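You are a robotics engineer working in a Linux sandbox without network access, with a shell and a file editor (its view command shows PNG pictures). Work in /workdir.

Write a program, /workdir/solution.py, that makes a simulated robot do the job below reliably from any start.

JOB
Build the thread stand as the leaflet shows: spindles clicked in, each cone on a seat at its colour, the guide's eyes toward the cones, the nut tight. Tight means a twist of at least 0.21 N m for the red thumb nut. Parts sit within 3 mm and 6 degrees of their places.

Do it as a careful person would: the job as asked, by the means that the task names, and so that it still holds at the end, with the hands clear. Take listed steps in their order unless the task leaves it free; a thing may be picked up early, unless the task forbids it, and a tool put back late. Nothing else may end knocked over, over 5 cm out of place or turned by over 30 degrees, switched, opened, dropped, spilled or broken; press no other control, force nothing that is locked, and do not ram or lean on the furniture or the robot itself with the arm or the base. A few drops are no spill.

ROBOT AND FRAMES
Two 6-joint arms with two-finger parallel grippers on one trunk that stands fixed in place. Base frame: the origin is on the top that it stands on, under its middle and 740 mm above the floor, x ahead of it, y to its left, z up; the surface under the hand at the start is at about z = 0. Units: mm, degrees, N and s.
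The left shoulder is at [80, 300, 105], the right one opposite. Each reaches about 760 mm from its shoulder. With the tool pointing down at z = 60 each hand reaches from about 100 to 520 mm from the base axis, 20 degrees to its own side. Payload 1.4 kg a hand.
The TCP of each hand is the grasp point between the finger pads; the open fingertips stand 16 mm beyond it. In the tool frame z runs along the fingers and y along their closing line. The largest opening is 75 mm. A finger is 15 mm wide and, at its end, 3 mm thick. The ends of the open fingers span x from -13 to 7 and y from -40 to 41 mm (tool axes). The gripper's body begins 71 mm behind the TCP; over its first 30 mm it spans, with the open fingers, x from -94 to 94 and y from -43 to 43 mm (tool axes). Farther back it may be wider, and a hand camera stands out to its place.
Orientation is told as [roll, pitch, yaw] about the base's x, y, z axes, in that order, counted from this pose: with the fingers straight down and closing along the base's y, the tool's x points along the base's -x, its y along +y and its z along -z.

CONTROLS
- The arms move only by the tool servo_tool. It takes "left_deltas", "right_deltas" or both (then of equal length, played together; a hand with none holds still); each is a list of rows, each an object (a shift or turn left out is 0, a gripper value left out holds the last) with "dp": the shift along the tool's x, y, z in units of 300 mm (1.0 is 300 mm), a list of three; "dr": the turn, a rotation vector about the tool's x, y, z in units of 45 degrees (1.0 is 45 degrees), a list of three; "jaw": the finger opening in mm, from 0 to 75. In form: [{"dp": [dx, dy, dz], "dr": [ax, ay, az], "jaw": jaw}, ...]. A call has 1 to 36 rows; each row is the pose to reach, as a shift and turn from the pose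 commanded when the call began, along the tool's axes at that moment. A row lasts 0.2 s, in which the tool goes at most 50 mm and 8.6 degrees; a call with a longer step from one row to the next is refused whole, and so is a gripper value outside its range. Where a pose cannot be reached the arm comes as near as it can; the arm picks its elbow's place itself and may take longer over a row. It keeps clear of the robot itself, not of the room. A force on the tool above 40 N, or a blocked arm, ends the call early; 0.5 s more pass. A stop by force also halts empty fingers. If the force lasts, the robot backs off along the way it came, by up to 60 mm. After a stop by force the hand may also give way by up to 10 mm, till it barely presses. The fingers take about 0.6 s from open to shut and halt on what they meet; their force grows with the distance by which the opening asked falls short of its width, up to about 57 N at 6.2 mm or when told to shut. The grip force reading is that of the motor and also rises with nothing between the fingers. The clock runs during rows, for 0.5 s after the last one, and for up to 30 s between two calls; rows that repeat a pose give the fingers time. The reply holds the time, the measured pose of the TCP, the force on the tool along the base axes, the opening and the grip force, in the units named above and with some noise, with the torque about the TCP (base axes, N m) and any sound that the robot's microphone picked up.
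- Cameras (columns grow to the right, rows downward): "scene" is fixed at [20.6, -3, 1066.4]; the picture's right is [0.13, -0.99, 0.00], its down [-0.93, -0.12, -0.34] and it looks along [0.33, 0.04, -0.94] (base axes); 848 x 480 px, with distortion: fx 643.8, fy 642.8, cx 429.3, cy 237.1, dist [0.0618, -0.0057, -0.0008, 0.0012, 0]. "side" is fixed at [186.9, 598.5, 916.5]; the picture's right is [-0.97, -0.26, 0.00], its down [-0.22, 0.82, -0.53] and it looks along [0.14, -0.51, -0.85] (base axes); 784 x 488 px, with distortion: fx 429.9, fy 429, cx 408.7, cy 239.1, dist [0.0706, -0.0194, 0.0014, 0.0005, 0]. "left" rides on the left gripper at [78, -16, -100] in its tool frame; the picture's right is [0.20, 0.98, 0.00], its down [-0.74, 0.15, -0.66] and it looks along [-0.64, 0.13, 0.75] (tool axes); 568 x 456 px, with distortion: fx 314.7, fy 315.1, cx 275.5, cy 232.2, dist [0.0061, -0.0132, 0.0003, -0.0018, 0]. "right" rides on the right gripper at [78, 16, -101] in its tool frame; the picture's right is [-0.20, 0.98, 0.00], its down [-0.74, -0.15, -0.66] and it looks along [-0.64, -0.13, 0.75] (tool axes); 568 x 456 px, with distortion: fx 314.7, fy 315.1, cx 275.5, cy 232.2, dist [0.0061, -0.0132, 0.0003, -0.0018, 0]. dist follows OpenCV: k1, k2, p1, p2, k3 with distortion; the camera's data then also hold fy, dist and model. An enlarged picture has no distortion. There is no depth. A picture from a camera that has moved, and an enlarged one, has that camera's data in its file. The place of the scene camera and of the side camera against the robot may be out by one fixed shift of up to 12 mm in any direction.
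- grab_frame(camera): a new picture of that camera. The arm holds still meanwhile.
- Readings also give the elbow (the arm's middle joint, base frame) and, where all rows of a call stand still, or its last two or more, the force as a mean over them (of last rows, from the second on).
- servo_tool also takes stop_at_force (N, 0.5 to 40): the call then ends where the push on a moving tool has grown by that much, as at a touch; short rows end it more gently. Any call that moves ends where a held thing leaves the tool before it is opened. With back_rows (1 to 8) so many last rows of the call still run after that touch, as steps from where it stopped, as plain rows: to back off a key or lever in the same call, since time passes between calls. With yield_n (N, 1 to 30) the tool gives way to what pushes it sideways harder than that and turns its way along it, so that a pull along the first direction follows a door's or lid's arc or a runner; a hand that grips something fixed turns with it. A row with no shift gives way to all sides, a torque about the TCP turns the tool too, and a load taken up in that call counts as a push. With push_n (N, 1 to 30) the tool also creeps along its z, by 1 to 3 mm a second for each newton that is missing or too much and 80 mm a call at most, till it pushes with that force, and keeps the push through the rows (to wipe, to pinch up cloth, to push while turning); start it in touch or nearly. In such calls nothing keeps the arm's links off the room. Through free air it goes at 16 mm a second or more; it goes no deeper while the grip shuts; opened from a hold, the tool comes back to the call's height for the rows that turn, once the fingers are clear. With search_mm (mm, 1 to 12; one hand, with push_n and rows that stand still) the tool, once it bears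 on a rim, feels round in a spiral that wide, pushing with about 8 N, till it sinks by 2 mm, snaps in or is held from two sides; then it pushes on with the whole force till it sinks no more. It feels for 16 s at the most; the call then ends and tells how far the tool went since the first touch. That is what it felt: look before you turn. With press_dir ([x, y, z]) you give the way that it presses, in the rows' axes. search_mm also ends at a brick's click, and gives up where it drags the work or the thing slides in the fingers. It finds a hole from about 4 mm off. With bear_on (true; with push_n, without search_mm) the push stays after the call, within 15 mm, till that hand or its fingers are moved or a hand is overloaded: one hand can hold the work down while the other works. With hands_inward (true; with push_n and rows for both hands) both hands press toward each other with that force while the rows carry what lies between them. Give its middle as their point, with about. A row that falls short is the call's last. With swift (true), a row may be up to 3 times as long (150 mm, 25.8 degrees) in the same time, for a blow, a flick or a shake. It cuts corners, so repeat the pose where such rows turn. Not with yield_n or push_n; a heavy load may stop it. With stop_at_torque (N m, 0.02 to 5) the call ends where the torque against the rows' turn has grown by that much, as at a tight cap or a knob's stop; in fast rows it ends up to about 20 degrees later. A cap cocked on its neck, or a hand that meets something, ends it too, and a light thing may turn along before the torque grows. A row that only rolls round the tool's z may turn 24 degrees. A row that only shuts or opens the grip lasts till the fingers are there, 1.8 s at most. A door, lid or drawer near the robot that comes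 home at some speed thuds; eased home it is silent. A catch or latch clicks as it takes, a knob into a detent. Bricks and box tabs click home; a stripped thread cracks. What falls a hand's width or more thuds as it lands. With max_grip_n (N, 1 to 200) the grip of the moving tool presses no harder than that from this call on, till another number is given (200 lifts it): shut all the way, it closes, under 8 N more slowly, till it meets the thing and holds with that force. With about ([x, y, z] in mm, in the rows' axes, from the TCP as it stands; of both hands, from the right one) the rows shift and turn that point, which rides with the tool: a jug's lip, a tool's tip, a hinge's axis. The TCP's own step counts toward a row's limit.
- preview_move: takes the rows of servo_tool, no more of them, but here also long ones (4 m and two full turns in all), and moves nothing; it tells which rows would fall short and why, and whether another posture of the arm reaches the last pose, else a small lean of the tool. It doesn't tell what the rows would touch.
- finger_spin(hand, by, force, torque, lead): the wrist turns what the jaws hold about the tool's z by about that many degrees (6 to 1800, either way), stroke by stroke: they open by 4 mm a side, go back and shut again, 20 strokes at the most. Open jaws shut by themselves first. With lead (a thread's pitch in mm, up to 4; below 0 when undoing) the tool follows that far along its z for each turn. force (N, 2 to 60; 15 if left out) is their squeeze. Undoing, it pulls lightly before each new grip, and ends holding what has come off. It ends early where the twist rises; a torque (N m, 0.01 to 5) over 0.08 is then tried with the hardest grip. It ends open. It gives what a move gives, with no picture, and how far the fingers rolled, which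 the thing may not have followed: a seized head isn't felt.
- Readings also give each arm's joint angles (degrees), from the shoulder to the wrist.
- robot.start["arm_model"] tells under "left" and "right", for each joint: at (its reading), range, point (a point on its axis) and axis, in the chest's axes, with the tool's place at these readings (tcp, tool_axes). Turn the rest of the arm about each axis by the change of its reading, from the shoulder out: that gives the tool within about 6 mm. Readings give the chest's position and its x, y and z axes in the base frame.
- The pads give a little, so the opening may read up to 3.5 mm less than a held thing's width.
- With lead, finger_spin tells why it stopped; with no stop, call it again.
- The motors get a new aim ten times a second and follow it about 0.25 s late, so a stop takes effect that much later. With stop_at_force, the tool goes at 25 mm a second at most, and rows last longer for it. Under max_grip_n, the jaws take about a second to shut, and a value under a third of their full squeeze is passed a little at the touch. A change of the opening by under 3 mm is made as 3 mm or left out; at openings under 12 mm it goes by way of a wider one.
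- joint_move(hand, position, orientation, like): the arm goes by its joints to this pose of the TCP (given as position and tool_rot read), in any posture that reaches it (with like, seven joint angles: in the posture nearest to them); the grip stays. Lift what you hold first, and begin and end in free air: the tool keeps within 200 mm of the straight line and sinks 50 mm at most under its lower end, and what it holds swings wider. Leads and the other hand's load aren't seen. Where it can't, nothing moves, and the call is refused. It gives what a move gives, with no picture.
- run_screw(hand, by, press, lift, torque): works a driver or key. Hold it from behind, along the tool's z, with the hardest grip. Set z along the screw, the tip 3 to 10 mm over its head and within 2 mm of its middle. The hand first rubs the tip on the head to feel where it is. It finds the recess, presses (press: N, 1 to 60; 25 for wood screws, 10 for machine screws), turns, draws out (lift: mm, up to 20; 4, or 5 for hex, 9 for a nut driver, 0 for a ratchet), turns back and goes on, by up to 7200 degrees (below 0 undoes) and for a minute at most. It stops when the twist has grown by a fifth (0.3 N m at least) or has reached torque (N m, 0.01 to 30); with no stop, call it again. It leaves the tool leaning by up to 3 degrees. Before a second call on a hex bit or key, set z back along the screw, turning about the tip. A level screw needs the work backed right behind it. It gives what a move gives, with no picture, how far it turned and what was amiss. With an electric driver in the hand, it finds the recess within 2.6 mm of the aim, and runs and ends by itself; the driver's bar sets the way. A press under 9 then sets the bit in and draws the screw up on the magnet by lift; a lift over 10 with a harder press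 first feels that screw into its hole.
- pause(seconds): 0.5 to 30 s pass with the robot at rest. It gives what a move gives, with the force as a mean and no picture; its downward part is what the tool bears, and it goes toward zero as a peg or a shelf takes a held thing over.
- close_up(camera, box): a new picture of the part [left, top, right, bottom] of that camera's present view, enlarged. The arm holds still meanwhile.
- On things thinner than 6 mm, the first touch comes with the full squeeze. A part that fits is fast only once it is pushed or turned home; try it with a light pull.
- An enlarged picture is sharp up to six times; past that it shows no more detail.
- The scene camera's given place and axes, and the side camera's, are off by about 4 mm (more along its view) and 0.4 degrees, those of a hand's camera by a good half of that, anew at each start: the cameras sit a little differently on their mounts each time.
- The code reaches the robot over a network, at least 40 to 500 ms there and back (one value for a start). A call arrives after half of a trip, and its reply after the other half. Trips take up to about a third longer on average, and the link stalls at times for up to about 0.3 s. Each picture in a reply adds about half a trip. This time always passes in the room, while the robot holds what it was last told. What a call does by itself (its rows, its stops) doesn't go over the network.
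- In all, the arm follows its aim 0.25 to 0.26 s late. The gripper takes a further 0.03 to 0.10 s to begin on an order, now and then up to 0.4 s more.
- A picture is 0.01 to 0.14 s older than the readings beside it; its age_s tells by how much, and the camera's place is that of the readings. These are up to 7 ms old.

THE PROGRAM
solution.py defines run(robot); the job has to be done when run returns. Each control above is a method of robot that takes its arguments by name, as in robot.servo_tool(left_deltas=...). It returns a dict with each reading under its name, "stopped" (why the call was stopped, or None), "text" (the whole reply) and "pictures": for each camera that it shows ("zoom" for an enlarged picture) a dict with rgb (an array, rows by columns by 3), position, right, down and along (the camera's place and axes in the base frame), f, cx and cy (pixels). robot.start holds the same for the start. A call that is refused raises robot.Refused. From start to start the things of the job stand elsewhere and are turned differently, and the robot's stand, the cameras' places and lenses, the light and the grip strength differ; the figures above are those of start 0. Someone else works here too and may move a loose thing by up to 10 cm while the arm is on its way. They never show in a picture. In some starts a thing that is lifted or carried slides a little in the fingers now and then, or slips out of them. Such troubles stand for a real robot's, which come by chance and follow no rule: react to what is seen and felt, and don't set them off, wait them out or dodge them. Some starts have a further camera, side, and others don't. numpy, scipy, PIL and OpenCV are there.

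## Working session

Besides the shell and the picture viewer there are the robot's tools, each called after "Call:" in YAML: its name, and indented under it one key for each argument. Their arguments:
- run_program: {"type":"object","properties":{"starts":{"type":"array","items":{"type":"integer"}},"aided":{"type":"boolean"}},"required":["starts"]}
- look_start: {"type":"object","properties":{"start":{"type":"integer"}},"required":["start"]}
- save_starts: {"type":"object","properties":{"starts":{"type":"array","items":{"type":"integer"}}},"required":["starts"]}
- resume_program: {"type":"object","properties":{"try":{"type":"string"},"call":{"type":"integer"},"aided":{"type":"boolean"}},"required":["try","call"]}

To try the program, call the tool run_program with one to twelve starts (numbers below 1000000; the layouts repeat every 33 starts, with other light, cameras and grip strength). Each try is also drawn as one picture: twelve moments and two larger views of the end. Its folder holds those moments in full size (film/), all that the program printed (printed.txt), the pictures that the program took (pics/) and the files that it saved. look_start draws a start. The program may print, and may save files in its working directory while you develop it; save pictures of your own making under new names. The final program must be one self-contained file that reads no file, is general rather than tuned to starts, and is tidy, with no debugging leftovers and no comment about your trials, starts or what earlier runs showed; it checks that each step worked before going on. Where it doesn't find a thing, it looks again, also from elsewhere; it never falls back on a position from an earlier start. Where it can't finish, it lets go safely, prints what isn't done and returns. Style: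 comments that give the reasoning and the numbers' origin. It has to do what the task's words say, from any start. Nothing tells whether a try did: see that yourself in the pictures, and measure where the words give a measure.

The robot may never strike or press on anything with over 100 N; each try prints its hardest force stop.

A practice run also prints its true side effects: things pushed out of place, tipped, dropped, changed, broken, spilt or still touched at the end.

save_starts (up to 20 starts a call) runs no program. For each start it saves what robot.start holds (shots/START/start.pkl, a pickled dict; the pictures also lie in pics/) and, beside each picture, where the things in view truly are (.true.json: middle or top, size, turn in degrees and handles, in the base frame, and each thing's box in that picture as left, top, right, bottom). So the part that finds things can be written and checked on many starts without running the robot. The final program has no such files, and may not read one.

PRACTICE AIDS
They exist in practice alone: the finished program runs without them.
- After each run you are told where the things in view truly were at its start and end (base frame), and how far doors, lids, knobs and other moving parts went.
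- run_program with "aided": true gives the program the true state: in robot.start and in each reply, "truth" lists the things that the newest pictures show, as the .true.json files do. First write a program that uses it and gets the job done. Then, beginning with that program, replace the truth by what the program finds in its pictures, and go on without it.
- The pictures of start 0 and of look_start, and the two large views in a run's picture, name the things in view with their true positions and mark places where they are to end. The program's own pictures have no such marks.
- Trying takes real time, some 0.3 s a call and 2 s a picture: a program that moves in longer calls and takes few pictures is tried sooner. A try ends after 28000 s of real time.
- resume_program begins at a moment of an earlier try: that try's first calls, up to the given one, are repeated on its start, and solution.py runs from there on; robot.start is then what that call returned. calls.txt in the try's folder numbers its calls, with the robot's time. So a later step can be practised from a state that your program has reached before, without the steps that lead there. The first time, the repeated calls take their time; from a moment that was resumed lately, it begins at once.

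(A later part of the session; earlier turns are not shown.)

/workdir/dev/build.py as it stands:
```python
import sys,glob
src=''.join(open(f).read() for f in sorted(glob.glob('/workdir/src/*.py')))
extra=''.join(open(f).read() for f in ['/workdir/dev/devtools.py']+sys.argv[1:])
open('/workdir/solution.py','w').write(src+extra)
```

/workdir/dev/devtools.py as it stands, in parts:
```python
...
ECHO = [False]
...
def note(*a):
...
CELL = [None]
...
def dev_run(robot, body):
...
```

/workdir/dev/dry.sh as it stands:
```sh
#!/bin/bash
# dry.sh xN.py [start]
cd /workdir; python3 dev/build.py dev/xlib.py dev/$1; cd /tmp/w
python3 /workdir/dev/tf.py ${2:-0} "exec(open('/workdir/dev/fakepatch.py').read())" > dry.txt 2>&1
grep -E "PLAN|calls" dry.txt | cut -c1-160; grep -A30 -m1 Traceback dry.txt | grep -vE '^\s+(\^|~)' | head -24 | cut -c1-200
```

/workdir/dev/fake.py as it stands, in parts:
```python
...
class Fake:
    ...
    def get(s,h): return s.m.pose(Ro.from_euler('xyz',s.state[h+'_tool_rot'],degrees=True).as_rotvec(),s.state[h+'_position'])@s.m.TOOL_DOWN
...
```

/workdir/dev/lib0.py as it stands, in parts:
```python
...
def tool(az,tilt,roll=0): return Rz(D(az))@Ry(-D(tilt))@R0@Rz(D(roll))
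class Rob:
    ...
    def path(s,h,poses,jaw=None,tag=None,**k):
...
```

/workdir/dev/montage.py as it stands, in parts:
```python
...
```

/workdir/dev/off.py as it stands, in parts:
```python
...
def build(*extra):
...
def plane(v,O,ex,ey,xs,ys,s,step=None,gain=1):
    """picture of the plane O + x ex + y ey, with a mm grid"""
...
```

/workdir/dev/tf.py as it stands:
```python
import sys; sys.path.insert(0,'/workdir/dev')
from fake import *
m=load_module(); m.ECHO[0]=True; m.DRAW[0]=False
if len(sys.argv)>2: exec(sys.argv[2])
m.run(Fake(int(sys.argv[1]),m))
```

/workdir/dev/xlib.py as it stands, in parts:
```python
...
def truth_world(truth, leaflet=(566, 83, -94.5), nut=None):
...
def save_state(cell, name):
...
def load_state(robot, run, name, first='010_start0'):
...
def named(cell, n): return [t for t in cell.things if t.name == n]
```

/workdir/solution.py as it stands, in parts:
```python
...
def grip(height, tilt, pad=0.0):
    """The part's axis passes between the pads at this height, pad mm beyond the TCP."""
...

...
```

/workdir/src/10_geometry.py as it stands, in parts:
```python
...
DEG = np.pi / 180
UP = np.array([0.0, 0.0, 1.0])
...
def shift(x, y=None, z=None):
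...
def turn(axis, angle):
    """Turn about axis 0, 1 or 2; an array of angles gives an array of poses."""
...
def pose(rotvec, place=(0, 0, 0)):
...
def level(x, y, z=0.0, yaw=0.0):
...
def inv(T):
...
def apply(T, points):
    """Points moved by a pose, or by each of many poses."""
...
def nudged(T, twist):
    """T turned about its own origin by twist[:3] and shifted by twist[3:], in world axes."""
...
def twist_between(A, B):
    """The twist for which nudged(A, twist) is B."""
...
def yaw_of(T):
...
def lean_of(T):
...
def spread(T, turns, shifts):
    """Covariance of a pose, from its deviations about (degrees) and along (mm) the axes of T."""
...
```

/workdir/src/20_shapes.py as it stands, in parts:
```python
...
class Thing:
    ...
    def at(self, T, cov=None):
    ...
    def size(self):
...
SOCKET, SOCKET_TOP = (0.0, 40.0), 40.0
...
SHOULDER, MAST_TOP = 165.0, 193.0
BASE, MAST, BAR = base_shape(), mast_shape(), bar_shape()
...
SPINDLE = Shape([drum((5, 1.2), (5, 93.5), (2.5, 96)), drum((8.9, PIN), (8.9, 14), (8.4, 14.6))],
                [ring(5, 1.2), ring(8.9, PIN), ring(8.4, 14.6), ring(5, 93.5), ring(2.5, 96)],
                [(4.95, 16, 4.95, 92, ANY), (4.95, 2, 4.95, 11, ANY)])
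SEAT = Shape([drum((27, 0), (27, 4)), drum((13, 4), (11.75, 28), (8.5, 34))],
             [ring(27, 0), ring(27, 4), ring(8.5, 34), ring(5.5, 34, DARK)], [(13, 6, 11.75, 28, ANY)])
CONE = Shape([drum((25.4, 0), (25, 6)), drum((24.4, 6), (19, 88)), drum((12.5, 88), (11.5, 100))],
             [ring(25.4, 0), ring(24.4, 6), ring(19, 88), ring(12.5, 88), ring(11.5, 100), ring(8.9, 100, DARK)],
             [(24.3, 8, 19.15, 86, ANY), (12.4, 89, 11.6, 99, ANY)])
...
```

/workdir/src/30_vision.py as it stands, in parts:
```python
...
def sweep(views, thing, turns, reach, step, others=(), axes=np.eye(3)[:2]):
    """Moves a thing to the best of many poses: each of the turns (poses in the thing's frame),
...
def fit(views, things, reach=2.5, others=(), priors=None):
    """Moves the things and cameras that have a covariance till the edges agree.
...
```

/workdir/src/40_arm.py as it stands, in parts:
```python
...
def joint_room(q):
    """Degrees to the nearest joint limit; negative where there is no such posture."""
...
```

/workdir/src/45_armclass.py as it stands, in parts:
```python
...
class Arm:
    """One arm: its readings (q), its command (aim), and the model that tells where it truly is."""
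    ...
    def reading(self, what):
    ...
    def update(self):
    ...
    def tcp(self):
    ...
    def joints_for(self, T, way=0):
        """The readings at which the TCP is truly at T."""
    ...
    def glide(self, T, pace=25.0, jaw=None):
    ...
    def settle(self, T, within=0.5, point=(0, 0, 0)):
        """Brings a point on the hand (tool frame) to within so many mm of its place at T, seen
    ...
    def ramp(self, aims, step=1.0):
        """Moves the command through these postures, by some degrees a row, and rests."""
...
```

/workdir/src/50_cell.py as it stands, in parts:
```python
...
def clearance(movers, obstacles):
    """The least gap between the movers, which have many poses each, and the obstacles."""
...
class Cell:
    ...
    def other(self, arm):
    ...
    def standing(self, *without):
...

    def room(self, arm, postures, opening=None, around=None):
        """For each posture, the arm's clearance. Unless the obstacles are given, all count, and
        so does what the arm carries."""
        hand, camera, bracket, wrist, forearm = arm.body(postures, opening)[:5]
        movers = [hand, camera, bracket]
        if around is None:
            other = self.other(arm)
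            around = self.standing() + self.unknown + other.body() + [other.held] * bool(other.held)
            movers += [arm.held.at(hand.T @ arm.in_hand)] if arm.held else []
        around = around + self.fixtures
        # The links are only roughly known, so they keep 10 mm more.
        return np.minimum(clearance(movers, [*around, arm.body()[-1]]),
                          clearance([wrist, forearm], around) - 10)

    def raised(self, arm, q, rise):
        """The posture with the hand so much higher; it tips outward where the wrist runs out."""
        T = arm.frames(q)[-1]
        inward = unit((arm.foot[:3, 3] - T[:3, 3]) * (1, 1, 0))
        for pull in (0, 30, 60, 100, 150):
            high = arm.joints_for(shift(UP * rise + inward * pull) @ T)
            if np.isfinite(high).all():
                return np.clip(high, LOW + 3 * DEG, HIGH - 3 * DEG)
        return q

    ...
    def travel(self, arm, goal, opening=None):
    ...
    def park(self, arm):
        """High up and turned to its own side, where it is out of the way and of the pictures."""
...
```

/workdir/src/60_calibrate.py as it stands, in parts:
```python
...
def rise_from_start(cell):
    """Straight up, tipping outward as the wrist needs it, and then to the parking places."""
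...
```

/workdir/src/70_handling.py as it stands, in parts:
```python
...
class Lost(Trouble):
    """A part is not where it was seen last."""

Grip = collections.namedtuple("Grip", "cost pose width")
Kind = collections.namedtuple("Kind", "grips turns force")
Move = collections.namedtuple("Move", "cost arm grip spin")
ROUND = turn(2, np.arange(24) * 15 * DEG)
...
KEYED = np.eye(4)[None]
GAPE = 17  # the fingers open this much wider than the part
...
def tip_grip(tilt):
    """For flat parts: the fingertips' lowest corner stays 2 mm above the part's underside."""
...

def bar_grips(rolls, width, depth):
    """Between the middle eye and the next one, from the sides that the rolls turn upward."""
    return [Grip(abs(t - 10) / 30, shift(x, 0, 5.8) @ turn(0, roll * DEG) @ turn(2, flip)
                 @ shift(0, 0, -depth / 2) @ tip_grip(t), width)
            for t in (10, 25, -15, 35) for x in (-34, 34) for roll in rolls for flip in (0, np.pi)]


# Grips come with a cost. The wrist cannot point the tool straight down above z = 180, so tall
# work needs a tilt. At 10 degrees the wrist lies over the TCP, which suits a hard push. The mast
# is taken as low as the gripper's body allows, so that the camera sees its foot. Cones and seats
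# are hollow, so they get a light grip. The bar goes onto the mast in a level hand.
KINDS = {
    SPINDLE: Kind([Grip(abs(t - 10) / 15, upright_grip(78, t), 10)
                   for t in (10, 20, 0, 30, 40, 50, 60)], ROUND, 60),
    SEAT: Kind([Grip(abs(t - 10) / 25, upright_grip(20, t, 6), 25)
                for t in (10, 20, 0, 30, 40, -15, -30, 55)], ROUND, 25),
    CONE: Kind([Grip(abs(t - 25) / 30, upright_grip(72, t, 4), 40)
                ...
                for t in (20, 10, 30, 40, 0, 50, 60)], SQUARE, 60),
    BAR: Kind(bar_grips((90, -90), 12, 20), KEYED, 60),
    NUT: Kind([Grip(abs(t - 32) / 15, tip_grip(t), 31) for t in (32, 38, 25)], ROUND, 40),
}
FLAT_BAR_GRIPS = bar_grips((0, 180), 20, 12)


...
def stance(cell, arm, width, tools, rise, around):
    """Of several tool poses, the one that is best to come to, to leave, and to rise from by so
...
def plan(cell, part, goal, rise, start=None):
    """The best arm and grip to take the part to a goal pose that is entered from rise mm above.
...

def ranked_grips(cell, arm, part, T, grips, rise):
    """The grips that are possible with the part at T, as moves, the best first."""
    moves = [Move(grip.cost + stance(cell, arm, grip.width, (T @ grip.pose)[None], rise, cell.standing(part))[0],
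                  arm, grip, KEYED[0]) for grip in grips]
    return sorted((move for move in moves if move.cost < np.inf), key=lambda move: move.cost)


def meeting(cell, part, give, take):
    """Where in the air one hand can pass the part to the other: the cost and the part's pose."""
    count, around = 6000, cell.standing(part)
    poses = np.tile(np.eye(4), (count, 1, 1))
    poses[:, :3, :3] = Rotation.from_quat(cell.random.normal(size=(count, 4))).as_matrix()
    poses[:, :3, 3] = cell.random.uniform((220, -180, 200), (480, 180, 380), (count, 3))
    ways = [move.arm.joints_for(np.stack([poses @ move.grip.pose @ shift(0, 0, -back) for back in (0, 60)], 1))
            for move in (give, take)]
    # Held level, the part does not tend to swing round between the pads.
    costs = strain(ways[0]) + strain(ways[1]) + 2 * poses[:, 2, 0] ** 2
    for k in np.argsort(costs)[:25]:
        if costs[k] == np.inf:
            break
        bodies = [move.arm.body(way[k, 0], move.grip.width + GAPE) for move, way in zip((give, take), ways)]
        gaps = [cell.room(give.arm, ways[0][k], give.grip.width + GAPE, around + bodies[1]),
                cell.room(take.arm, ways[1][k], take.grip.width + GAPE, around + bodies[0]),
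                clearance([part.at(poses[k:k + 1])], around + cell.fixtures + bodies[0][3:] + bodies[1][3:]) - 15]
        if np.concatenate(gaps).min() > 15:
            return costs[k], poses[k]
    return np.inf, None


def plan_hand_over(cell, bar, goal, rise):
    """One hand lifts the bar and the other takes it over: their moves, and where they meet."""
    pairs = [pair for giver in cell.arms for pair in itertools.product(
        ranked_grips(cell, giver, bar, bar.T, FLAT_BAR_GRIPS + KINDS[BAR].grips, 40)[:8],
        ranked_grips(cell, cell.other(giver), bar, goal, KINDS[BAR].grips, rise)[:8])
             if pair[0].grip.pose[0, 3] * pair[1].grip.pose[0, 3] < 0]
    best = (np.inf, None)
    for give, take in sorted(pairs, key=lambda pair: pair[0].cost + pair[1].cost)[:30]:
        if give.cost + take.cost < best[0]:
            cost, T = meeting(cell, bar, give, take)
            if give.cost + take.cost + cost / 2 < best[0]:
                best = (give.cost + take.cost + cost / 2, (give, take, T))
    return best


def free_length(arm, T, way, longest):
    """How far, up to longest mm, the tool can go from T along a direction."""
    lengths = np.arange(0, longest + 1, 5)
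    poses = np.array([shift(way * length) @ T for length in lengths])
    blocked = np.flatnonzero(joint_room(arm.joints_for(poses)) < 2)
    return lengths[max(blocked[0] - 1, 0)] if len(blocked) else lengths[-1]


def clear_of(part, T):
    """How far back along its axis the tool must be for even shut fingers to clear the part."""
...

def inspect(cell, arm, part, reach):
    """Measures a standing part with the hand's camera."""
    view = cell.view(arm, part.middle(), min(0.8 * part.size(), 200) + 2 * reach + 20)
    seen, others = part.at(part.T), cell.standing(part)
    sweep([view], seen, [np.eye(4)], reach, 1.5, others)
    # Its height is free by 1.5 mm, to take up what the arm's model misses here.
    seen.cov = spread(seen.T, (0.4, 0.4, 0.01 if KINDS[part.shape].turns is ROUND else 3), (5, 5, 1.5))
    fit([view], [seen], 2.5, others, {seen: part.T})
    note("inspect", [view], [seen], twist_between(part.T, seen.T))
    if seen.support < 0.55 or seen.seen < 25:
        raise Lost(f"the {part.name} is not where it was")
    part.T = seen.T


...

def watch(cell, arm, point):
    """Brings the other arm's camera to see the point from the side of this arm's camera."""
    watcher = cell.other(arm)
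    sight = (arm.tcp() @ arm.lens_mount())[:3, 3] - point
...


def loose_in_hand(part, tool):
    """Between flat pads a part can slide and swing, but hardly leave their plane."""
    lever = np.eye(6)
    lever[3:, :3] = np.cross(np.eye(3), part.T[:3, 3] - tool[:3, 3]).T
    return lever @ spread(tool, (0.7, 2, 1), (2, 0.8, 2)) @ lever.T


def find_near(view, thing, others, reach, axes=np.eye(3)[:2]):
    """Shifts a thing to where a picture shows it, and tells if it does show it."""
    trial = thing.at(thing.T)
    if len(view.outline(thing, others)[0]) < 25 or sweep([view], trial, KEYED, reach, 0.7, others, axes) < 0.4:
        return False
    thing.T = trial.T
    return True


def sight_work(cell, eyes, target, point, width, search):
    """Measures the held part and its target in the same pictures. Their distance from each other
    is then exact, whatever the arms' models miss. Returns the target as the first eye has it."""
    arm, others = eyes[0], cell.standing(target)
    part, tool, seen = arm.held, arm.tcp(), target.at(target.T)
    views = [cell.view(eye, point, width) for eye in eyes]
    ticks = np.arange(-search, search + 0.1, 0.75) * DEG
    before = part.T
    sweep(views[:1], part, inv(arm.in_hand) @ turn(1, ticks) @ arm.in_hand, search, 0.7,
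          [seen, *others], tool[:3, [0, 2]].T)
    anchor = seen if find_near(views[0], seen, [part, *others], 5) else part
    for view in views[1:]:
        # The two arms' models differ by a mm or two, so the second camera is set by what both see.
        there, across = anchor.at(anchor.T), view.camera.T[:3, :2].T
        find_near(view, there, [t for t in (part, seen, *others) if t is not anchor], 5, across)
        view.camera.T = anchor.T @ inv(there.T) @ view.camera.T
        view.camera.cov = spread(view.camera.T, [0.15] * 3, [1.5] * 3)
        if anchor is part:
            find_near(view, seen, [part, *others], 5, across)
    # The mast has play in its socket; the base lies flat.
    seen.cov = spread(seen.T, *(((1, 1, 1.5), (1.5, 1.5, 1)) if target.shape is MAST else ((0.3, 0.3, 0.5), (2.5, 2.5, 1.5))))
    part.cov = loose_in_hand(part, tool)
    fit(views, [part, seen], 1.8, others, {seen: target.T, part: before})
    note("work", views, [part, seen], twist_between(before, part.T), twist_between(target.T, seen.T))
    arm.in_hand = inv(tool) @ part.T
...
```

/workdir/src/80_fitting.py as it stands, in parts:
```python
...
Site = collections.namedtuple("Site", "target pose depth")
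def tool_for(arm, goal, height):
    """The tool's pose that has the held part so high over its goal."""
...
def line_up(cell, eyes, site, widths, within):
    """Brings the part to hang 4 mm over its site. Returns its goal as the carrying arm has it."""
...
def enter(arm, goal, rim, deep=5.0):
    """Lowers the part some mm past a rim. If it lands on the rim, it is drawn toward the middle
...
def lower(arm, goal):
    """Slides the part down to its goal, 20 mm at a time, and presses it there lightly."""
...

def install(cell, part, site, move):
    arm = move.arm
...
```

```bash
cd /workdir; cat > dev/census2.py <<'EOF'
import sys; sys.path.insert(0,'/workdir/dev')
from off import *
import time
m=build('xlib.py'); m.ECHO[0]=False
for n in map(int,sys.argv[1:]):
    F=Fake(n,m); c=m.Cell(F); c.unknown=[]; c.things=[t for t in m.truth_world(F.start['truth'],leaflet=(560,0,-90))]; base=c.things[0]; t0=time.time()
    for h,col in zip(m.HOLES,('teal','pink','yellow','purple','black')):
        for p in m.named(c,col+' cone'): p.T=base.T@m.shift(*h,25)
    c.things=[t for t in c.things if t.name not in('seat','spindle','leaflet')]
    mast=m.named(c,'mast')[0]; mast.T=base.T@m.shift(*m.SOCKET,6.5)
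    bar=m.named(c,'bar')[0]; goal=mast.T@m.shift(0,0,m.SHOULDER)
    s=f'{n:2d} {goal[:2,3].round()} {m.yaw_of(base.T)/m.DEG:4.0f} |'
    for a in c.arms:
        for T,g,r in((bar.T,m.FLAT_BAR_GRIPS,40),(goal,m.KINDS[m.BAR].grips,40)):
            mv=m.ranked_grips(c,a,bar,T,g,r); s+=f' {a.name[0]}{mv[0].cost:4.1f}' if mv else f' {a.name[0]} -- '
        s+=f' {(a.joints_for(goal@mv[0].grip.pose)/m.DEG).round()}' if mv else ' '*31
        s+=' |'
    print(s,flush=True)
EOF
python3 dev/census2.py 0 1 2 3 4 $(seq 6 32)
```

```text
 0 [397.   3.]  -89 | l 0.6 l 4.5 [-61.  12. 138. -61. -52.  90.] | r --  r 4.3 [ 60.  12. 138. -61.  49. -90.] |
 1 [267.  31.]  -59 | l 1.7 l --                                 | r --  r 3.4 [ 74.  -7. 159. -63.  33. -90.] |
 2 [367. -29.]   12 | l 0.3 l 1.6 [-46.  -1. 153. -63.  -3. -90.] | r --  r 6.0 [ 19.   0. 152. -63. -48.  90.] |
 3 [ 217. -206.]   90 | l --  l --                                 | r 0.6 r --                                 |
 4 [415. -69.]  -91 | l 1.5 l 4.5 [-63.  23. 122. -56. -52.  90.] | r 3.0 r 3.9 [ 51.   3. 149. -63.  42. -90.] |
 6 [388. -83.]  -95 | l 0.6 l 4.4 [-66.  22. 124. -57. -51.  90.] | r --  r 4.4 [ 55.  -0. 153. -63.  50. -90.] |
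 7 [ 410. -150.]  -90 | l 2.0 l 4.9 [-68.  36. 100. -48. -58.  90.] | r --  r 3.6 [ 49.   0. 152. -63.  39. -90.] |
 8 [ 308. -266.]  178 | l 0.3 l 3.0 [-59.  34. 103. -49.  23. -90.] | r --  r --                                 |
 9 [ 396. -173.]  -99 | l --  l 4.3 [-69.  35. 102. -49. -50.  90.] | r --  r 4.3 [ 51.   0. 152. -63.  50. -90.] |
10 [243. 140.]    4 | l 0.6 l 5.8 [  6. -25. 170. -55.  67. -90.] | r --  r 3.2 [ 56.  10. 140. -62. -28.  90.] |
11 [ 331. -178.]  101 | l 0.3 l 4.7 [-78.  41.  90. -43. -54.  90.] | r --  r 5.2 [ 66.  -6. 158. -63.  70. -90.] |
12 [ 357. -219.]  -90 | l --  l 5.4 [-73.  32. 107. -50. -38.  90.] | r 2.6 r 9.0 [ 55.  -3. 155. -63.  70. -90.] |
13 [ 239. -103.]  129 | l 0.6 l 7.1 [-43.  25. 118. -55.  63. -90.] | r --  r 6.0 [ 96. -17. 166. -60.  72. -90.] |
14 [ 405. -211.]  -91 | l 1.8 l 5.0 [-71.  46.  82. -39. -60.  90.] | r --  r 3.6 [ 40. -10. 161. -62.  31. -90.] |
15 [ 407. -106.]  -91 | l 0.7 l 4.7 [-66.  28. 113. -53. -55.  90.] | r --  r 3.6 [ 46.  -4. 156. -63.  37. -90.] |
16 [ 315. -116.]   99 | l 0.5 l 8.3 [-76.  14. 136. -61. -70. -90.] | r --  r 2.7 [ 71. -11. 162. -62.  52. -90.] |
17 [ 402. -212.]  -90 | l 0.7 l 5.1 [-72.  47.  80. -39. -62.  90.] | r 1.7 r 3.7 [ 40. -12. 162. -62.  30. -90.] |
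18 [270. -81.] -179 | l 0.6 l 3.4 [-47.   3. 149. -63.  32. -90.] | r --  r 3.8 [ 11. -10. 161. -62. -55.  90.] |
19 [376. -73.]  -74 | l 2.4 l 6.1 [-69.  17. 131. -59. -50.  90.] | r --  r 3.4 [ 60.  -0. 152. -63.  34. -90.] |
20 [ 261. -169.]  178 | l 1.0 l 3.1 [-57.  16. 133. -60.  25. -90.] | r --  r 6.8 [-13. -26. 170. -55. -66.  90.] |
21 [250.   0.]  -53 | l 0.6 l --                                 | r --  r 6.1 [ 76. -15. 165. -60.  14. -90.] |
22 [ 209. -214.]   72 | l 2.2 l --                                 | r --  r --                                 |
23 [404. -84.]  -96 | l 0.7 l 4.2 [-64.  23. 123. -57. -48.  90.] | r --  r 4.3 [ 53.   2. 150. -63.  49. -90.] |
24 [ 323. -201.]  -85 | l 1.1 l 6.0 [-79.  42.  89. -43. -49.  90.] | r 3.3 r --                                 |
25 [386.  30.]  -84 | l 1.2 l 4.8 [-52.  -4. 156. -63. -23.  90.] | r --  r 4.1 [ 63.  13. 137. -61.  47. -90.] |
26 [ 249. -110.] -178 | l 1.9 l 3.0 [-55.   5. 147. -63.  23. -90.] | r --  r 4.9 [  4. -16. 165. -60. -63.  90.] |
27 [384.  23.]  -87 | l 1.1 l 4.7 [-62.   8. 143. -62. -55.  90.] | r --  r 4.4 [ 63.  13. 137. -61.  50. -90.] |
28 [ 302. -204.]  164 | l --  l 4.1 [-50.  29. 111. -52.  46. -90.] | r --  r 5.6 [-21. -13. 163. -61. -70.  90.] |
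29 [251.  34.]  149 | l 0.5 l 7.2 [-23.   3. 149. -63.  63. -90.] | r --  r 1.4 [ 74. -11. 162. -62.   5. -90.] |
30 [268.  71.]  -15 | l 0.3 l 4.8 [-13.   0. 152. -63.  67. -90.] | r --  r 2.7 [ 55.  -3. 155. -63. -10.  90.] |
31 [ 314. -201.]  171 | l 0.9 l 3.6 [-51.  28. 114. -53.  38. -90.] | r --  r 5.7 [-18. -13. 163. -61. -64.  90.] |
32 [206. -10.]   97 | l 0.7 l --                                 | r --  r 4.7 [ 96. -14. 164. -61.  64. -90.] |
```

```bash
cd /workdir; python3 - <<'EOF'
p='src/70_handling.py'; s=open(p).read()
a=s.index('def bar_grips'); b=s.index('# Grips come with')
s=s[:a]+'''def bar_grips(places, rolls, width, depth):
    """At places between the eyes, from the sides that the rolls turn upward. The hand's camera
    would meet the bar at a tilt of 45 degrees."""
    return [Grip(abs(t - 10) / 30 + abs(x) / 60, shift(x, 0, 5.8) @ turn(0, roll * DEG) @ turn(2, flip)
                 @ shift(0, 0, -depth / 2) @ tip_grip(t), width)
            for t in (10, 25, -15, 35, 41) for x in places for roll in rolls for flip in (0, np.pi)]


'''+s[b:]
s=s.replace("BAR: Kind(bar_grips((90, -90), 12, 20), KEYED, 60),","BAR: Kind(bar_grips((-34, 34), (0, 180), 20, 12) + bar_grips((-108, -34, 34, 108), (90, -90), 12, 20),\n              KEYED, 60),")
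s=s.replace("FLAT_BAR_GRIPS = bar_grips((0, 180), 20, 12)\n","")
s=s.replace(" The bar goes onto the mast in a level hand.","")
a=s.index('def ranked_grips'); b=s.index('def meeting')
s=s[:a]+'''def bar_moves(cell, bar, T, rise, leans=(0,)):
    """The best moves of each arm for the bar at T. At the end of its reach a hand may lean across
    the bar; shutting then rolls the bar up onto an edge, which is the move's spin."""
    moves = []
    for arm in cell.arms:
        found = []
        for grip, lean in itertools.product(KINDS[BAR].grips, leans):
            rolled = turn(0, lean * DEG)
            middle = apply(T, (0, 0, 5.8))
            spin = shift(0, 0, 5.8) @ rolled @ shift(0, 0, -5.8)
            spin = shift(T[2, :3] * grip.width / 2 * abs(np.sin(lean * DEG))) @ spin
            cost = stance(cell, arm, grip.width, (T @ spin @ grip.pose)[None], rise, cell.standing(bar))[0]
            found.append(Move(grip.cost + abs(lean) / 6 + cost, arm, grip, spin))
        moves += sorted((move for move in found if move.cost < np.inf), key=lambda move: move.cost)[:12]
    return moves


'''+s[b:]
s=s.replace("            middle = apply(T, (0, 0, 5.8))\n","")
a=s.index('def plan_hand_over'); b=s.index('def free_length')
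s=s[:a]+'''def plan_bar(cell, bar, goal, rise):
    """The grip that can lift the bar is seldom one that can reach the mast's top, so the bar may
    change hands once or twice. Returns the moves and the poses at which it does."""
    chains = []
    for first, last in itertools.product(bar_moves(cell, bar, bar.T, 40, (0, -10, 10, -20, 20)),
                                         bar_moves(cell, bar, goal, rise)):
        if first.arm is not last.arm:
            chains.append([first, last])
        elif first.grip is last.grip:
            chains.append([first._replace(cost=first.cost + last.cost)])
        else:
            chains += [[first, Move(grip.cost, cell.other(first.arm), grip, KEYED[0]), last]
                       for grip in KINDS[BAR].grips if grip.width == 12 and grip.cost < 1.2]
    costs = [sum(move.cost + 2 for move in chain) if all(
        abs(a.grip.pose[0, 3] - b.grip.pose[0, 3]) > 50 for a, b in zip(chain, chain[1:])) else np.inf
             for chain in chains]
    best, known = (np.inf, None, None), {}
    for k in np.argsort(costs):
        if costs[k] + len(chains[k]) > best[0] or costs[k] == np.inf or len(known) > 60:
            break
        meetings = []
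        for a, b in zip(chains[k], chains[k][1:]):
            key = frozenset((move.arm, id(move.grip)) for move in (a, b))
            known[key] = known.get(key) or meeting(cell, bar, a, b)
            meetings.append(known[key])
        cost = costs[k] + sum(cost for cost, _ in meetings) / 2
        if cost < best[0]:
            best = (cost, chains[k], [T for _, T in meetings])
    return best


'''+s[b:]
open(p,'w').write(s)
EOF
cat > dev/census2.py <<'EOF'
import sys; sys.path.insert(0,'/workdir/dev')
from off import *
import time
m=build('xlib.py'); m.ECHO[0]=False
for n in map(int,sys.argv[1:]):
    F=Fake(n,m); c=m.Cell(F); c.unknown=[]; c.things=[t for t in m.truth_world(F.start['truth'],leaflet=(560,0,-90))]; base=c.things[0]; t0=time.time()
    for h,col in zip(m.HOLES,('teal','pink','yellow','purple','black')):
        for p in m.named(c,col+' cone'): p.T=base.T@m.shift(*h,25)
    c.things=[t for t in c.things if t.name not in('seat','spindle','leaflet')]
    mast=m.named(c,'mast')[0]; mast.T=base.T@m.shift(*m.SOCKET,6.5)
    bar=m.named(c,'bar')[0]; goal=mast.T@m.shift(0,0,m.SHOULDER)
    cost,ch,Ts=m.plan_bar(c,bar,goal,40)
    s=f'{n:2d} cost {cost:4.1f} '
    if ch: s+=' > '.join(f'{v.arm.name[0]}{v.cost:.1f} w{v.grip.width} x{v.grip.pose[0,3]:.0f} l{m.lean_of(v.spin)/m.DEG:.0f}' for v in ch)+f' q {(ch[-1].arm.joints_for(goal@ch[-1].grip.pose)/m.DEG).round()}'
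    print(s,f'{time.time()-t0:.0f}s',flush=True)
EOF
(python3 dev/census2.py 0 1 2 3 4 $(seq 6 16) > /tmp/w/c1.txt &  python3 dev/census2.py $(seq 17 32) > /tmp/w/c2.txt; wait); cat /tmp/w/c1.txt /tmp/w/c2.txt
```

```text
 0 cost 11.7 l1.2 w20 x32 l0 > r5.1 w12 x-32 l0 q [ 66.  22. 123. -57.  55. -90.] 8s
 1 cost  5.4 l3.4 w20 x-38 l0 q [-51.  -6.  95.  65.   3.   7.] 2s
 2 cost 12.7 l1.4 w20 x-38 l0 > r0.6 w12 x32 l0 > l2.2 w12 x-39 l0 q [-46.  -1. 153. -63.  -3. -90.] 18s
 3 cost  6.5 l4.5 w20 x40 l0 q [-68.  24.  66.  50.  14.  17.] 2s
 4 cost 13.8 l2.0 w20 x38 l0 > r5.9 w12 x106 l0 q [ 33. -13. 163. -61.  44.  90.] 7s
 6 cost 10.9 r8.9 w20 x-28 l20 q [ 28.  14.  77.  62. -34. -50.] 12s
 7 cost 14.8 l2.6 w20 x39 l0 > r7.0 w12 x-110 l0 q [ 55.   8. 143. -62.  65.  90.] 6s
 8 cost 14.5 l0.9 w20 x-32 l0 > r0.6 w12 x32 l0 > l3.7 w12 x-32 l0 q [-52.  41.  90. -43.  30. -90.] 18s
 9 cost 17.0 r5.6 w20 x36 l10 > l5.3 w12 x-40 l0 q [-60.  23. 122. -56. -10.  90.] 3s
10 cost  6.1 l4.1 w20 x30 l0 q [-41. -10.  98.  73. -17. -42.] 2s
11 cost 11.2 l0.9 w20 x32 l0 > r0.6 w12 x-32 l0 > l1.8 w20 x40 l0 q [-56.  29.  58.  53.  15.  18.] 4s
12 cost 14.6 r3.3 w20 x-32 l10 > l6.1 w12 x32 l0 q [-78.  63.  50. -24. -68.  90.] 4s
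13 cost 11.7 l1.9 w20 x32 l0 > r0.6 w12 x-32 l0 > l1.4 w20 x38 l0 q [-69.  18.  68.  69.  -7. -16.] 9s
14 cost 12.4 l2.3 w20 x-38 l0 > r5.4 w12 x-106 l0 q [ 52.   3. 150. -63.  43. -90.] 3s
15 cost 11.3 l1.3 w20 x-32 l0 > r5.1 w12 x32 l0 q [ 42.  -8. 160. -63.  53.  90.] 5s
16 cost  6.5 l4.5 w20 x39 l0 q [-53.  21.  67.  59.  16.  24.] 2s
17 cost 12.3 l2.0 w20 x32 l0 > r4.3 w12 x-32 l0 q [ 40. -12. 162. -62.  30. -90.] 2s
18 cost 10.7 l1.9 w20 x38 l0 > r4.4 w12 x-30 l0 q [ 11. -10. 161. -62. -55.  90.] 12s
19 cost 13.6 l3.3 w20 x36 l0 > r3.9 w12 x-32 l0 q [ 60.  -0. 152. -63.  34. -90.] 4s
20 cost  8.6 r6.6 w20 x39 l10 q [ 53. -27. 112.  72.  28.  49.] 7s
21 cost  5.0 l3.0 w20 x30 l0 q [-58.  13.  75.  66.  -2.  -4.] 2s
22 cost 14.2 l3.9 w20 x30 l10 > r0.6 w12 x-32 l0 > l2.3 w20 x40 l0 q [-65.  33.  51.  62.  26.  35.] 12s
23 cost 11.4 l1.3 w20 x32 l0 > r5.2 w12 x-32 l0 q [ 59.  13. 136. -61.  55. -90.] 11s
24 cost 14.8 l3.0 w20 x36 l0 > r6.2 w12 x-106 l0 q [ 70. -10. 161. -62.  55. -90.] 4s
25 cost  6.4 l4.4 w20 x29 l0 q [-37.  24.  62.  67.  25.  42.] 3s
26 cost 13.0 l2.5 w20 x32 l0 > r5.8 w12 x-104 l0 q [  3.   2. 150. -63. -64.  90.] 15s
27 cost 13.4 l1.9 w20 x-30 l0 > r0.6 w12 x32 l0 > l2.6 w20 x-39 l0 q [-29.  16.  72.  70.  29.  52.] 12s
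28 cost  9.5 r7.5 w20 x39 l10 q [ 40. -22. 109.  71.  28.  50.] 3s
29 cost  5.0 l3.0 w20 x-30 l0 q [-54.   7.  82.  67. -10. -21.] 2s
30 cost  4.8 l2.8 w20 x30 l0 q [-48.   3.  86.  68. -13. -30.] 3s
31 cost 12.8 l1.6 w20 x36 l0 > r6.7 w12 x-104 l0 q [-16.  10. 141. -62. -72.  90.] 25s
32 cost  5.3 l3.3 w20 x-30 l0 q [-65.  10.  78.  67.   8.  17.] 2s
```

```bash
cd /workdir; python3 - <<'EOF'
p='src/70_handling.py'; s=open(p).read()
s=s.replace('''Grip = collections.namedtuple("Grip", "cost pose width")''','''Grip = collections.namedtuple("Grip", "cost pose width roll", defaults=[np.eye(4)])''')
a=s.index('def bar_moves'); b=s.index('def meeting')
s=s[:a]+'''def bar_moves(cell, bar, T, rise, leans=(0,)):
    """The best moves of each arm for the bar at T. At the end of its reach a hand may lean across
    the bar; shutting then rolls the bar up onto an edge."""
    moves = []
    for arm in cell.arms:
        found = []
        for grip, lean in itertools.product(KINDS[BAR].grips, leans):
            rise_of_middle = T[2, :3] * grip.width / 2 * abs(np.sin(lean * DEG))
            roll = shift(rise_of_middle + 5.8 * UP) @ turn(0, lean * DEG) @ shift(-5.8 * UP)
            cost = stance(cell, arm, grip.width, (T @ roll @ grip.pose)[None], rise, cell.standing(bar))[0]
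            found.append(Move(grip.cost + abs(lean) / 5 + cost, arm, grip._replace(roll=roll), KEYED[0]))
        moves += sorted((move for move in found if move.cost < np.inf), key=lambda move: move.cost)[:12]
    return moves


'''+s[b:]
s=s.replace("elif first.grip is last.grip:","elif first.grip.pose is last.grip.pose:").replace("id(move.grip))","id(move.grip.pose))")
s=s.replace("for back in (0, 60)], 1))","for back in (0, 40, 80)], 1))")
a=s.index('def inspect'); b=s.index('def watch')
s=s[:a]+'''def loose_in_hand(part, tool):
    """Between flat pads a part can slide and swing, but hardly leave their plane."""
    lever = np.eye(6)
    lever[3:, :3] = np.cross(np.eye(3), part.T[:3, 3] - tool[:3, 3]).T
    return lever @ spread(tool, (0.7, 2, 1), (2, 0.8, 2)) @ lever.T


def inspect(cell, arm, part, reach):
    """Measures a part that the hand is about to take, with that hand's camera."""
    view = cell.view(arm, part.middle(), min(0.8 * part.size(), 200) + 2 * reach + 20)
    seen, others, giver = part.at(part.T), cell.standing(part), cell.other(arm)
    if giver.held is part:
        sweep([view], seen, KEYED, 5, 1, others, view.camera.T[:3, :2].T)
        seen.cov = loose_in_hand(part, giver.tcp()) + spread(seen.T, [0.3] * 3, [2] * 3)
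    else:
        sweep([view], seen, KEYED, reach, 1.5, others)
        # Its height is free by 1.5 mm, to take up what the arm's model misses here.
        seen.cov = spread(seen.T, (0.4, 0.4, 0.01 if KINDS[part.shape].turns is ROUND else 3), (5, 5, 1.5))
    fit([view], [seen], 2.5, others, {seen: part.T})
    note("inspect", [view], [seen], twist_between(part.T, seen.T))
    if seen.support < 0.55 or seen.seen < 25:
        raise Lost(f"the {part.name} is not where it was")
    part.T = seen.T
    if giver.held is part:
        giver.in_hand = inv(giver.tcp()) @ part.T


def take_hold(cell, arm, part, grip):
    """Comes up to the part, looking as it comes, and shuts the fingers on it."""
    G = grip.roll @ grip.pose
    T = part.T @ G
    near = clear_of(part, T)
    far = free_length(arm, T, -T[:3, 2], near + 40)
    cell.travel(arm, arm.joints_for(T @ shift(0, 0, -far)), grip.width + GAPE)
    inspect(cell, arm, part, 12)
    if far > near + 10:
        arm.glide(part.T @ G @ shift(0, 0, -near))
        inspect(cell, arm, part, 4)
    T = part.T @ G
    arm.glide(T, 12)
    arm.settle(T, 1.0)
    note("at grip", twist_between(T, arm.tcp()))
    arm.jaws(0, 6, max_grip_n=KINDS[part.shape].force)
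    note("shut", arm.reading("gripper_width"), arm.reading("gripper_force"), twist_between(T, arm.tcp()))
    # The pads give, so the opening may read 3.5 mm under the part's width.
    if not grip.width - 5 < arm.reading("gripper_width") < grip.width + 3:
        arm.jaws(grip.width + GAPE)
        arm.glide(T @ shift(0, 0, -far))
        raise Lost(f"the fingers missed the {part.name}")
    # Shutting squares the part between the pads, so only a miss within their plane remains.
    miss = twist_between(np.eye(4), inv(arm.tcp()) @ T) * (0, 1, 0, 1, 0, 1)
    arm.held, arm.in_hand = part, nudged(np.eye(4), miss) @ inv(grip.pose)


def pick(cell, part, move):
    arm = move.arm
    take_hold(cell, arm, part, move.grip)
    arm.glide(shift(UP * free_length(arm, arm.tcp(), UP, 60)) @ arm.tcp(), 12)
    note("lifted", arm.reading("gripper_width"), arm.reading("contact_force"))


def let_go(cell, arm):
    """Takes the strain out of the arm, so that it does not spring, then opens and draws back."""
    part = arm.held
    arm.ramp([arm.q])
    arm.jaws(arm.reading("gripper_width") + GAPE)
    arm.held, T = None, arm.tcp()
    back = free_length(arm, T, -T[:3, 2], clear_of(part, T) + 15)
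    arm.glide(T @ shift(0, 0, -back), 15)


def hand_over(cell, part, move, T):
    """The other arm brings the part to the pose T, and this move's arm takes it there."""
    giver = cell.other(move.arm)
    cell.travel(giver, giver.joints_for(T @ inv(giver.in_hand)))
    take_hold(cell, move.arm, part, move.grip)
    let_go(cell, giver)
    cell.park(giver)


'''+s[b:]
a=s.rindex('def loose_in_hand'); b=s.index('def find_near')
s=s[:a]+s[b:]
open(p,'w').write(s)

p='src/80_fitting.py'; s=open(p).read()
a=s.index('def install')
s=s[:a]+'''def install(cell, arm, site):
    """Puts the held part into its site and lets go of it."""
    part, goal = arm.held, site.target.T @ site.pose
    cell.travel(arm, arm.joints_for(tool_for(arm, goal, site.depth + 15)))
    close = part.shape not in (SEAT, CONE)
    eyes = [arm] + (watch(cell, arm, goal[:3, 3] + UP * site.depth) if close else [])
    goal = line_up(cell, eyes, site, (150, 90) if close else (260,), 0.5 if close else 1.0)
    enter(arm, goal, site.depth, 5 if close else 10)
    if part.shape is BAR:
        arm.glide(tool_for(arm, goal, 14), 5)
        enter(arm, goal, 11)
    if part.shape is SPINDLE:
        click_home(arm, goal)
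    else:
        lower(arm, goal)
    let_go(cell, arm)
    part.T = site.target.T @ site.pose
    for eye in eyes:
        note("after", [cell.view(eye, part.middle(), min(part.size(), 150) + 30)], [part])
    if eyes[1:]:
        cell.park(eyes[1])
'''
open(p,'w').write(s)

p='src/50_cell.py'; s=open(p).read()
a=s.index('    def room'); b=s.index('    def raised')
s=s[:a]+'''    def room(self, arm, postures, opening=None, around=None):
        """For each posture, the arm's clearance. Unless the obstacles are given, all count, and
        so does what the arm carries."""
        hand, camera, bracket, wrist, forearm, upper_arm = arm.body(postures, opening)[:6]
        movers, gaps = [hand, camera, bracket], []
        if around is None:
            other = self.other(arm)
            around = self.standing() + self.unknown + other.body() + [other.held] * bool(other.held)
            if arm.held:
                movers.append(arm.held.at(hand.T @ arm.in_hand))
                gaps.append(clearance([arm.held.at(inv(upper_arm.T) @ movers[-1].T)], [upper_arm.at(KEYED[0])]))
        around = around + self.fixtures
        # The links are only roughly known, so they keep 10 mm more.
        return np.min([*gaps, clearance(movers, [*around, arm.body()[-1]]),
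                       clearance([wrist, forearm], around) - 10, clearance([camera], self.fixtures) - 10], 0)

'''+s[b:]
open(p,'w').write(s)
EOF
cat > dev/fakepatch.py <<'EOF'
def _insp(cell,arm,part,reach): pass
m.inspect=_insp
_j=m.Arm.jaws
def jaws(s,opening,rows=4,**k):
    _j(s,opening if opening>0 or 'max_grip_n' not in k else W[0],rows)
W=[10]; m.Arm.jaws=jaws
_p=m.take_hold
def take_hold(cell,arm,part,G): W[0]=G.width; _p(cell,arm,part,G)
m.take_hold=take_hold
_sw=m.sight_work
def sight_work(cell,eyes,target,point,width,search):
    keep=eyes[0].in_hand; _sw(cell,eyes,target,point,width,search); eyes[0].in_hand=keep; eyes[0].update(); return target
m.sight_work=sight_work
_c=m.click_home
def click_home(arm,goal):
    arm.cell.robot.r.state['text']='heard: snap'; _c(arm,goal); arm.cell.robot.r.state['text']=''
m.click_home=click_home
EOF
cat > dev/x8.py <<'EOF'
def body(robot):
    if type(robot.r).__name__ == "Fake":
        cell = CELL[0] = Cell(robot); cell.things = truth_world(robot.start['truth'], nut=(468, -50, 0)); rise_from_start(cell); cell.unknown = []
    else: cell = load_state(robot, '016_start0', 'mast')
    base = cell.things[0]; mast = named(cell, 'mast')[0]; bar = named(cell, 'bar')[0]; nut = named(cell, 'nut')[0]
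    bar.T = level(502.5, 251, 14.5, -90 * DEG); nut.T = level(462, -39.5); mast.T = base.T @ shift(*SOCKET, 6.5)
    site = Site(mast, shift(0, 0, SHOULDER), MAST_TOP - SHOULDER)
    cost, chain, places = plan_bar(cell, bar, mast.T @ site.pose, 43); note('PLAN', cost, [(v.arm.name, v.grip.width) for v in chain])
    cell.park(cell.other(chain[0].arm)); pick(cell, bar, chain[0])
    for move, T in zip(chain[1:], places): hand_over(cell, bar, move, T)
    save_state(cell, 'taken')
    install(cell, chain[-1].arm, site)
    save_state(cell, 'bar')
    site = Site(mast, shift(0, 0, SHOULDER + 12), 16)
    move = plan(cell, nut, mast.T @ site.pose, 31); arm = move.arm; note('PLAN', move.cost, arm.name, arm.joints_for(mast.T @ site.pose @ move.spin @ move.grip.pose) / DEG)
    cell.park(cell.other(arm)); site = site._replace(pose=site.pose @ move.spin); pick(cell, nut, move)
    goal = site.target.T @ site.pose
    cell.travel(arm, arm.joints_for(tool_for(arm, goal, site.depth + 15)))
    eyes = [arm] + watch(cell, arm, goal[:3, 3] + UP * site.depth)
    goal = line_up(cell, eyes, site, (110, 70), 0.5)
    for a in np.arange(-120, 121, 15):
        q = arm.joints_for(np.array([tool_for(arm, goal @ turn(2, a * DEG), h) for h in (0, 18)])); note('PLAN', a, joint_room(q).min(), q[1] / DEG)
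    pickle.dump(goal, open('goal.pkl', 'wb')); save_state(cell, 'nut')
def run(robot): dev_run(robot, body)
EOF
dev/dry.sh x8.py
```

```text
[6] PLAN 8.90 [('left', 20), ('right', 12)]
    move = plan(cell, nut, mast.T @ site.pose, 31); arm = move.arm; note('PLAN', move.cost, arm.name, arm.joints_for(mast.T @ site.pose @ move.spin @ move.grip.
    move = plan(cell, nut, mast.T @ site.pose, 31); arm = move.arm; note('PLAN', move.cost, arm.name, arm.joints_for(mast.T @ site.pose @ move.spin @ move.grip.
calls 64 clock 100 real 5 cpu 5
[64] Traceback (most recent call last):
  File "/workdir/solution.py", line 1537, in dev_run
    try: body(SPY)
  File "/workdir/solution.py", line 1587, in body
    move = plan(cell, nut, mast.T @ site.pose, 31); arm = move.arm; note('PLAN', move.cost, arm.name, arm.joints_for(mast.T @ site.pose @ move.spin @ move.grip.pose) / DEG)
  File "/workdir/solution.py", line 1161, in plan
    cost, G, width = grip
ValueError: too many values to unpack (expected 3)

Traceback (most recent call last):
  File "/workdir/solution.py", line 1537, in dev_run
    try: body(SPY)
  File "/workdir/solution.py", line 1587, in body
    move = plan(cell, nut, mast.T @ site.pose, 31); arm = move.arm; note('PLAN', move.cost, arm.name, arm.joints_for(mast.T @ site.pose @ move.spin @ move.grip.pose) / DEG)
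  File "/workdir/solution.py", line 1161, in plan
    cost, G, width = grip
ValueError: too many values to unpack (expected 3)

calls 64 clock 100 real 5 cpu 5
```

```bash
cd /workdir; sed -i 's/cost, G, width = grip$/cost, G, width, _ = grip/' src/70_handling.py; sed -i 's/grep -E "PLAN|calls"/grep -E "^\\[[0-9]+\\] PLAN|^calls"/; s/| head -24/| head -14/' dev/dry.sh; dev/dry.sh x8.py
```

```text
[6] PLAN 8.90 [('left', 20), ('right', 12)]
calls 64 clock 100 real 6 cpu 6
[64] Traceback (most recent call last):
  File "/workdir/solution.py", line 1537, in dev_run
    try: body(SPY)
  File "/workdir/solution.py", line 1587, in body
    move = plan(cell, nut, mast.T @ site.pose, 31); arm = move.arm; note('PLAN', move.cost, arm.name, arm.joints_for(mast.T @ site.pose @ move.spin @ move.grip.pose) / DEG)
AttributeError: 'NoneType' object has no attribute 'name'

Traceback (most recent call last):
  File "/workdir/solution.py", line 1537, in dev_run
    try: body(SPY)
  File "/workdir/solution.py", line 1587, in body
    move = plan(cell, nut, mast.T @ site.pose, 31); arm = move.arm; note('PLAN', move.cost, arm.name, arm.joints_for(mast.T @ site.pose @ move.spin @ move.grip.pose) / DEG)
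AttributeError: 'NoneType' object has no attribute 'name'
```

```bash
cd /workdir; sed -i 's/move = plan(cell, nut, mast.T @ site.pose, 31)/move = plan(cell, nut, mast.T @ site.pose @ shift(0, 0, 12), 19)/' dev/x8.py; dev/dry.sh x8.py
```

```text
[6] PLAN 8.90 [('left', 20), ('right', 12)]
calls 64 clock 100 real 6 cpu 6
[64] Traceback (most recent call last):
  File "/workdir/solution.py", line 1537, in dev_run
    try: body(SPY)
  File "/workdir/solution.py", line 1587, in body
    move = plan(cell, nut, mast.T @ site.pose @ shift(0, 0, 12), 19); arm = move.arm; note('PLAN', move.cost, arm.name, arm.joints_for(mast.T @ site.pose @ move.spin @ move.grip.pose) / DEG)
AttributeError: 'NoneType' object has no attribute 'name'

Traceback (most recent call last):
  File "/workdir/solution.py", line 1537, in dev_run
    try: body(SPY)
  File "/workdir/solution.py", line 1587, in body
    move = plan(cell, nut, mast.T @ site.pose @ shift(0, 0, 12), 19); arm = move.arm; note('PLAN', move.cost, arm.name, arm.joints_for(mast.T @ site.pose @ move.spin @ move.grip.pose) / DEG)
AttributeError: 'NoneType' object has no attribute 'name'
```

```bash
cd /workdir; cat > /tmp/w/q.py <<'EOF'
import sys; sys.path.insert(0,'/workdir/dev')
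from off import *
m=build('xlib.py'); m.ECHO[0]=False
F=Fake(0,m); c=m.Cell(F); c.unknown=[]; c.things=m.truth_world(F.start['truth'],nut=(462,-39.5,0)); nut=m.named(c,'nut')[0]
for a in c.arms:
  for t in (0,10,20,25,32,38):
    G=m.tip_grip(t); tools=nut.T@m.ROUND@G
    print(a.name,t,m.stance(c,a,31,tools,30,c.standing(nut)), m.stance(c,a,31,tools,30,[]), m.stance(c,a,31,c.things[0].T@m.shift(0,40,195)@m.ROUND@G,19,[]))
EOF
python3 /tmp/w/q.py
```

```text
left 0 (inf, None) (inf, None) (inf, None)
left 10 (inf, None) (inf, None) (inf, None)
left 20 (np.float64(0.270869786838314), np.int64(22)) (np.float64(0.2572473547483655), np.int64(21)) (inf, None)
left 25 (np.float64(0.27908505130018235), np.int64(22)) (np.float64(0.26149422841801123), np.int64(21)) (inf, None)
left 32 (np.float64(0.3868756300668165), np.int64(22)) (np.float64(0.2673928689360407), np.int64(21)) (np.float64(0.0021759775845411416), np.int64(3))
left 38 (np.float64(0.5111549373090807), np.int64(23)) (np.float64(0.27253174567467264), np.int64(21)) (np.float64(0.0029192084269182616), np.int64(3))
right 0 (np.float64(1.6745177801536955), np.int64(19)) (np.float64(1.480950616124856), np.int64(19)) (inf, None)
right 10 (np.float64(0.2528270821521218), np.int64(2)) (np.float64(0.2528270821521218), np.int64(2)) (inf, None)
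right 20 (np.float64(0.3113863665804006), np.int64(1)) (np.float64(0.25819110768336423), np.int64(2)) (inf, None)
right 25 (np.float64(0.488130679682628), np.int64(0)) (np.float64(0.26084068085441625), np.int64(2)) (inf, None)
right 32 (np.float64(0.5838914929390403), np.int64(0)) (np.float64(0.26453672762108066), np.int64(2)) (np.float64(0.0053915039902536445), np.int64(9))
right 38 (np.float64(1.0776749690250185), np.int64(23)) (np.float64(0.267644577130119), np.int64(2)) (np.float64(0.007225233576261182), np.int64(9))
```

```bash
cd /workdir; cat >> /tmp/w/q.py <<'EOF'
mast=m.named(c,'mast')[0]; bar=m.named(c,'bar')[0]; mast.T=c.things[0].T@m.shift(0,40,6.5); bar.T=mast.T@m.shift(0,0,165)
a=c.arms[1]; tools=c.things[0].T@m.shift(0,40,195)@m.ROUND@m.tip_grip(32)
q=a.joints_for(tools[9:10])
for t in c.things: print(t.name,c.room(a,q,48,[t]))
print(m.plan(c,nut,mast.T@m.shift(0,0,189),19))
EOF
python3 /tmp/w/q.py | tail -32; grep -n "def plan(" -A22 src/70_handling.py
```

```text
left 20 (np.float64(0.270869786838314), np.int64(22)) (np.float64(0.2572473547483655), np.int64(21)) (inf, None)
left 25 (np.float64(0.27908505130018235), np.int64(22)) (np.float64(0.26149422841801123), np.int64(21)) (inf, None)
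left 32 (np.float64(0.3868756300668165), np.int64(22)) (np.float64(0.2673928689360407), np.int64(21)) (np.float64(0.0021759775845411416), np.int64(3))
left 38 (np.float64(0.5111549373090807), np.int64(23)) (np.float64(0.27253174567467264), np.int64(21)) (np.float64(0.0029192084269182616), np.int64(3))
right 0 (np.float64(1.6745177801536955), np.int64(19)) (np.float64(1.480950616124856), np.int64(19)) (inf, None)
right 10 (np.float64(0.2528270821521218), np.int64(2)) (np.float64(0.2528270821521218), np.int64(2)) (inf, None)
right 20 (np.float64(0.3113863665804006), np.int64(1)) (np.float64(0.25819110768336423), np.int64(2)) (inf, None)
right 25 (np.float64(0.488130679682628), np.int64(0)) (np.float64(0.26084068085441625), np.int64(2)) (inf, None)
right 32 (np.float64(0.5838914929390403), np.int64(0)) (np.float64(0.26453672762108066), np.int64(2)) (np.float64(0.0053915039902536445), np.int64(9))
right 38 (np.float64(1.0776749690250185), np.int64(23)) (np.float64(0.267644577130119), np.int64(2)) (np.float64(0.007225233576261182), np.int64(9))
base [35.]
seat [35.]
teal cone [35.]
seat [35.]
pink cone [35.]
seat [35.]
yellow cone [35.]
seat [35.]
purple cone [35.]
seat [35.]
black cone [35.]
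mast [21.03]
bar [13.94]
spindle [35.]
spindle [35.]
spindle [35.]
spindle [35.]
spindle [35.]
rack [35.]
leaflet [35.]
nut [35.]
Move(cost=inf, arm=None, grip=None, spin=None)
81:def plan(cell, part, goal, rise, start=None):
82-    """The best arm and grip to take the part to a goal pose that is entered from rise mm above.
83-    A round or square part may arrive spun about its own axis."""
84-    kind, around = KINDS[part.shape], cell.standing(part)
85-    start = part.T if start is None else start
86-    best = Move(np.inf, None, None, None)
87-    for arm in cell.arms:
88-        for grip in kind.grips:
89-            cost, G, width, _ = grip
90-            if cost < best.cost:
91-                pick_cost, i = stance(cell, arm, width, start @ kind.turns @ G, 30, around)
92-                if cost + pick_cost < best.cost:
93-                    place_cost, j = stance(cell, arm, width, goal @ kind.turns @ G, rise, around)
94-                    if cost + pick_cost + place_cost < best.cost:
95-                        best = Move(cost + pick_cost + place_cost, arm, grip._replace(pose=kind.turns[i] @ G),
96-                                    kind.turns[j] @ inv(kind.turns[i]))
97-    return best
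98-
99-
100-def bar_moves(cell, bar, T, rise, leans=(0,)):
101-    """The best moves of each arm for the bar at T. At the end of its reach a hand may lean across
102-    the bar; shutting then rolls the bar up onto an edge."""
103-    moves = []
```

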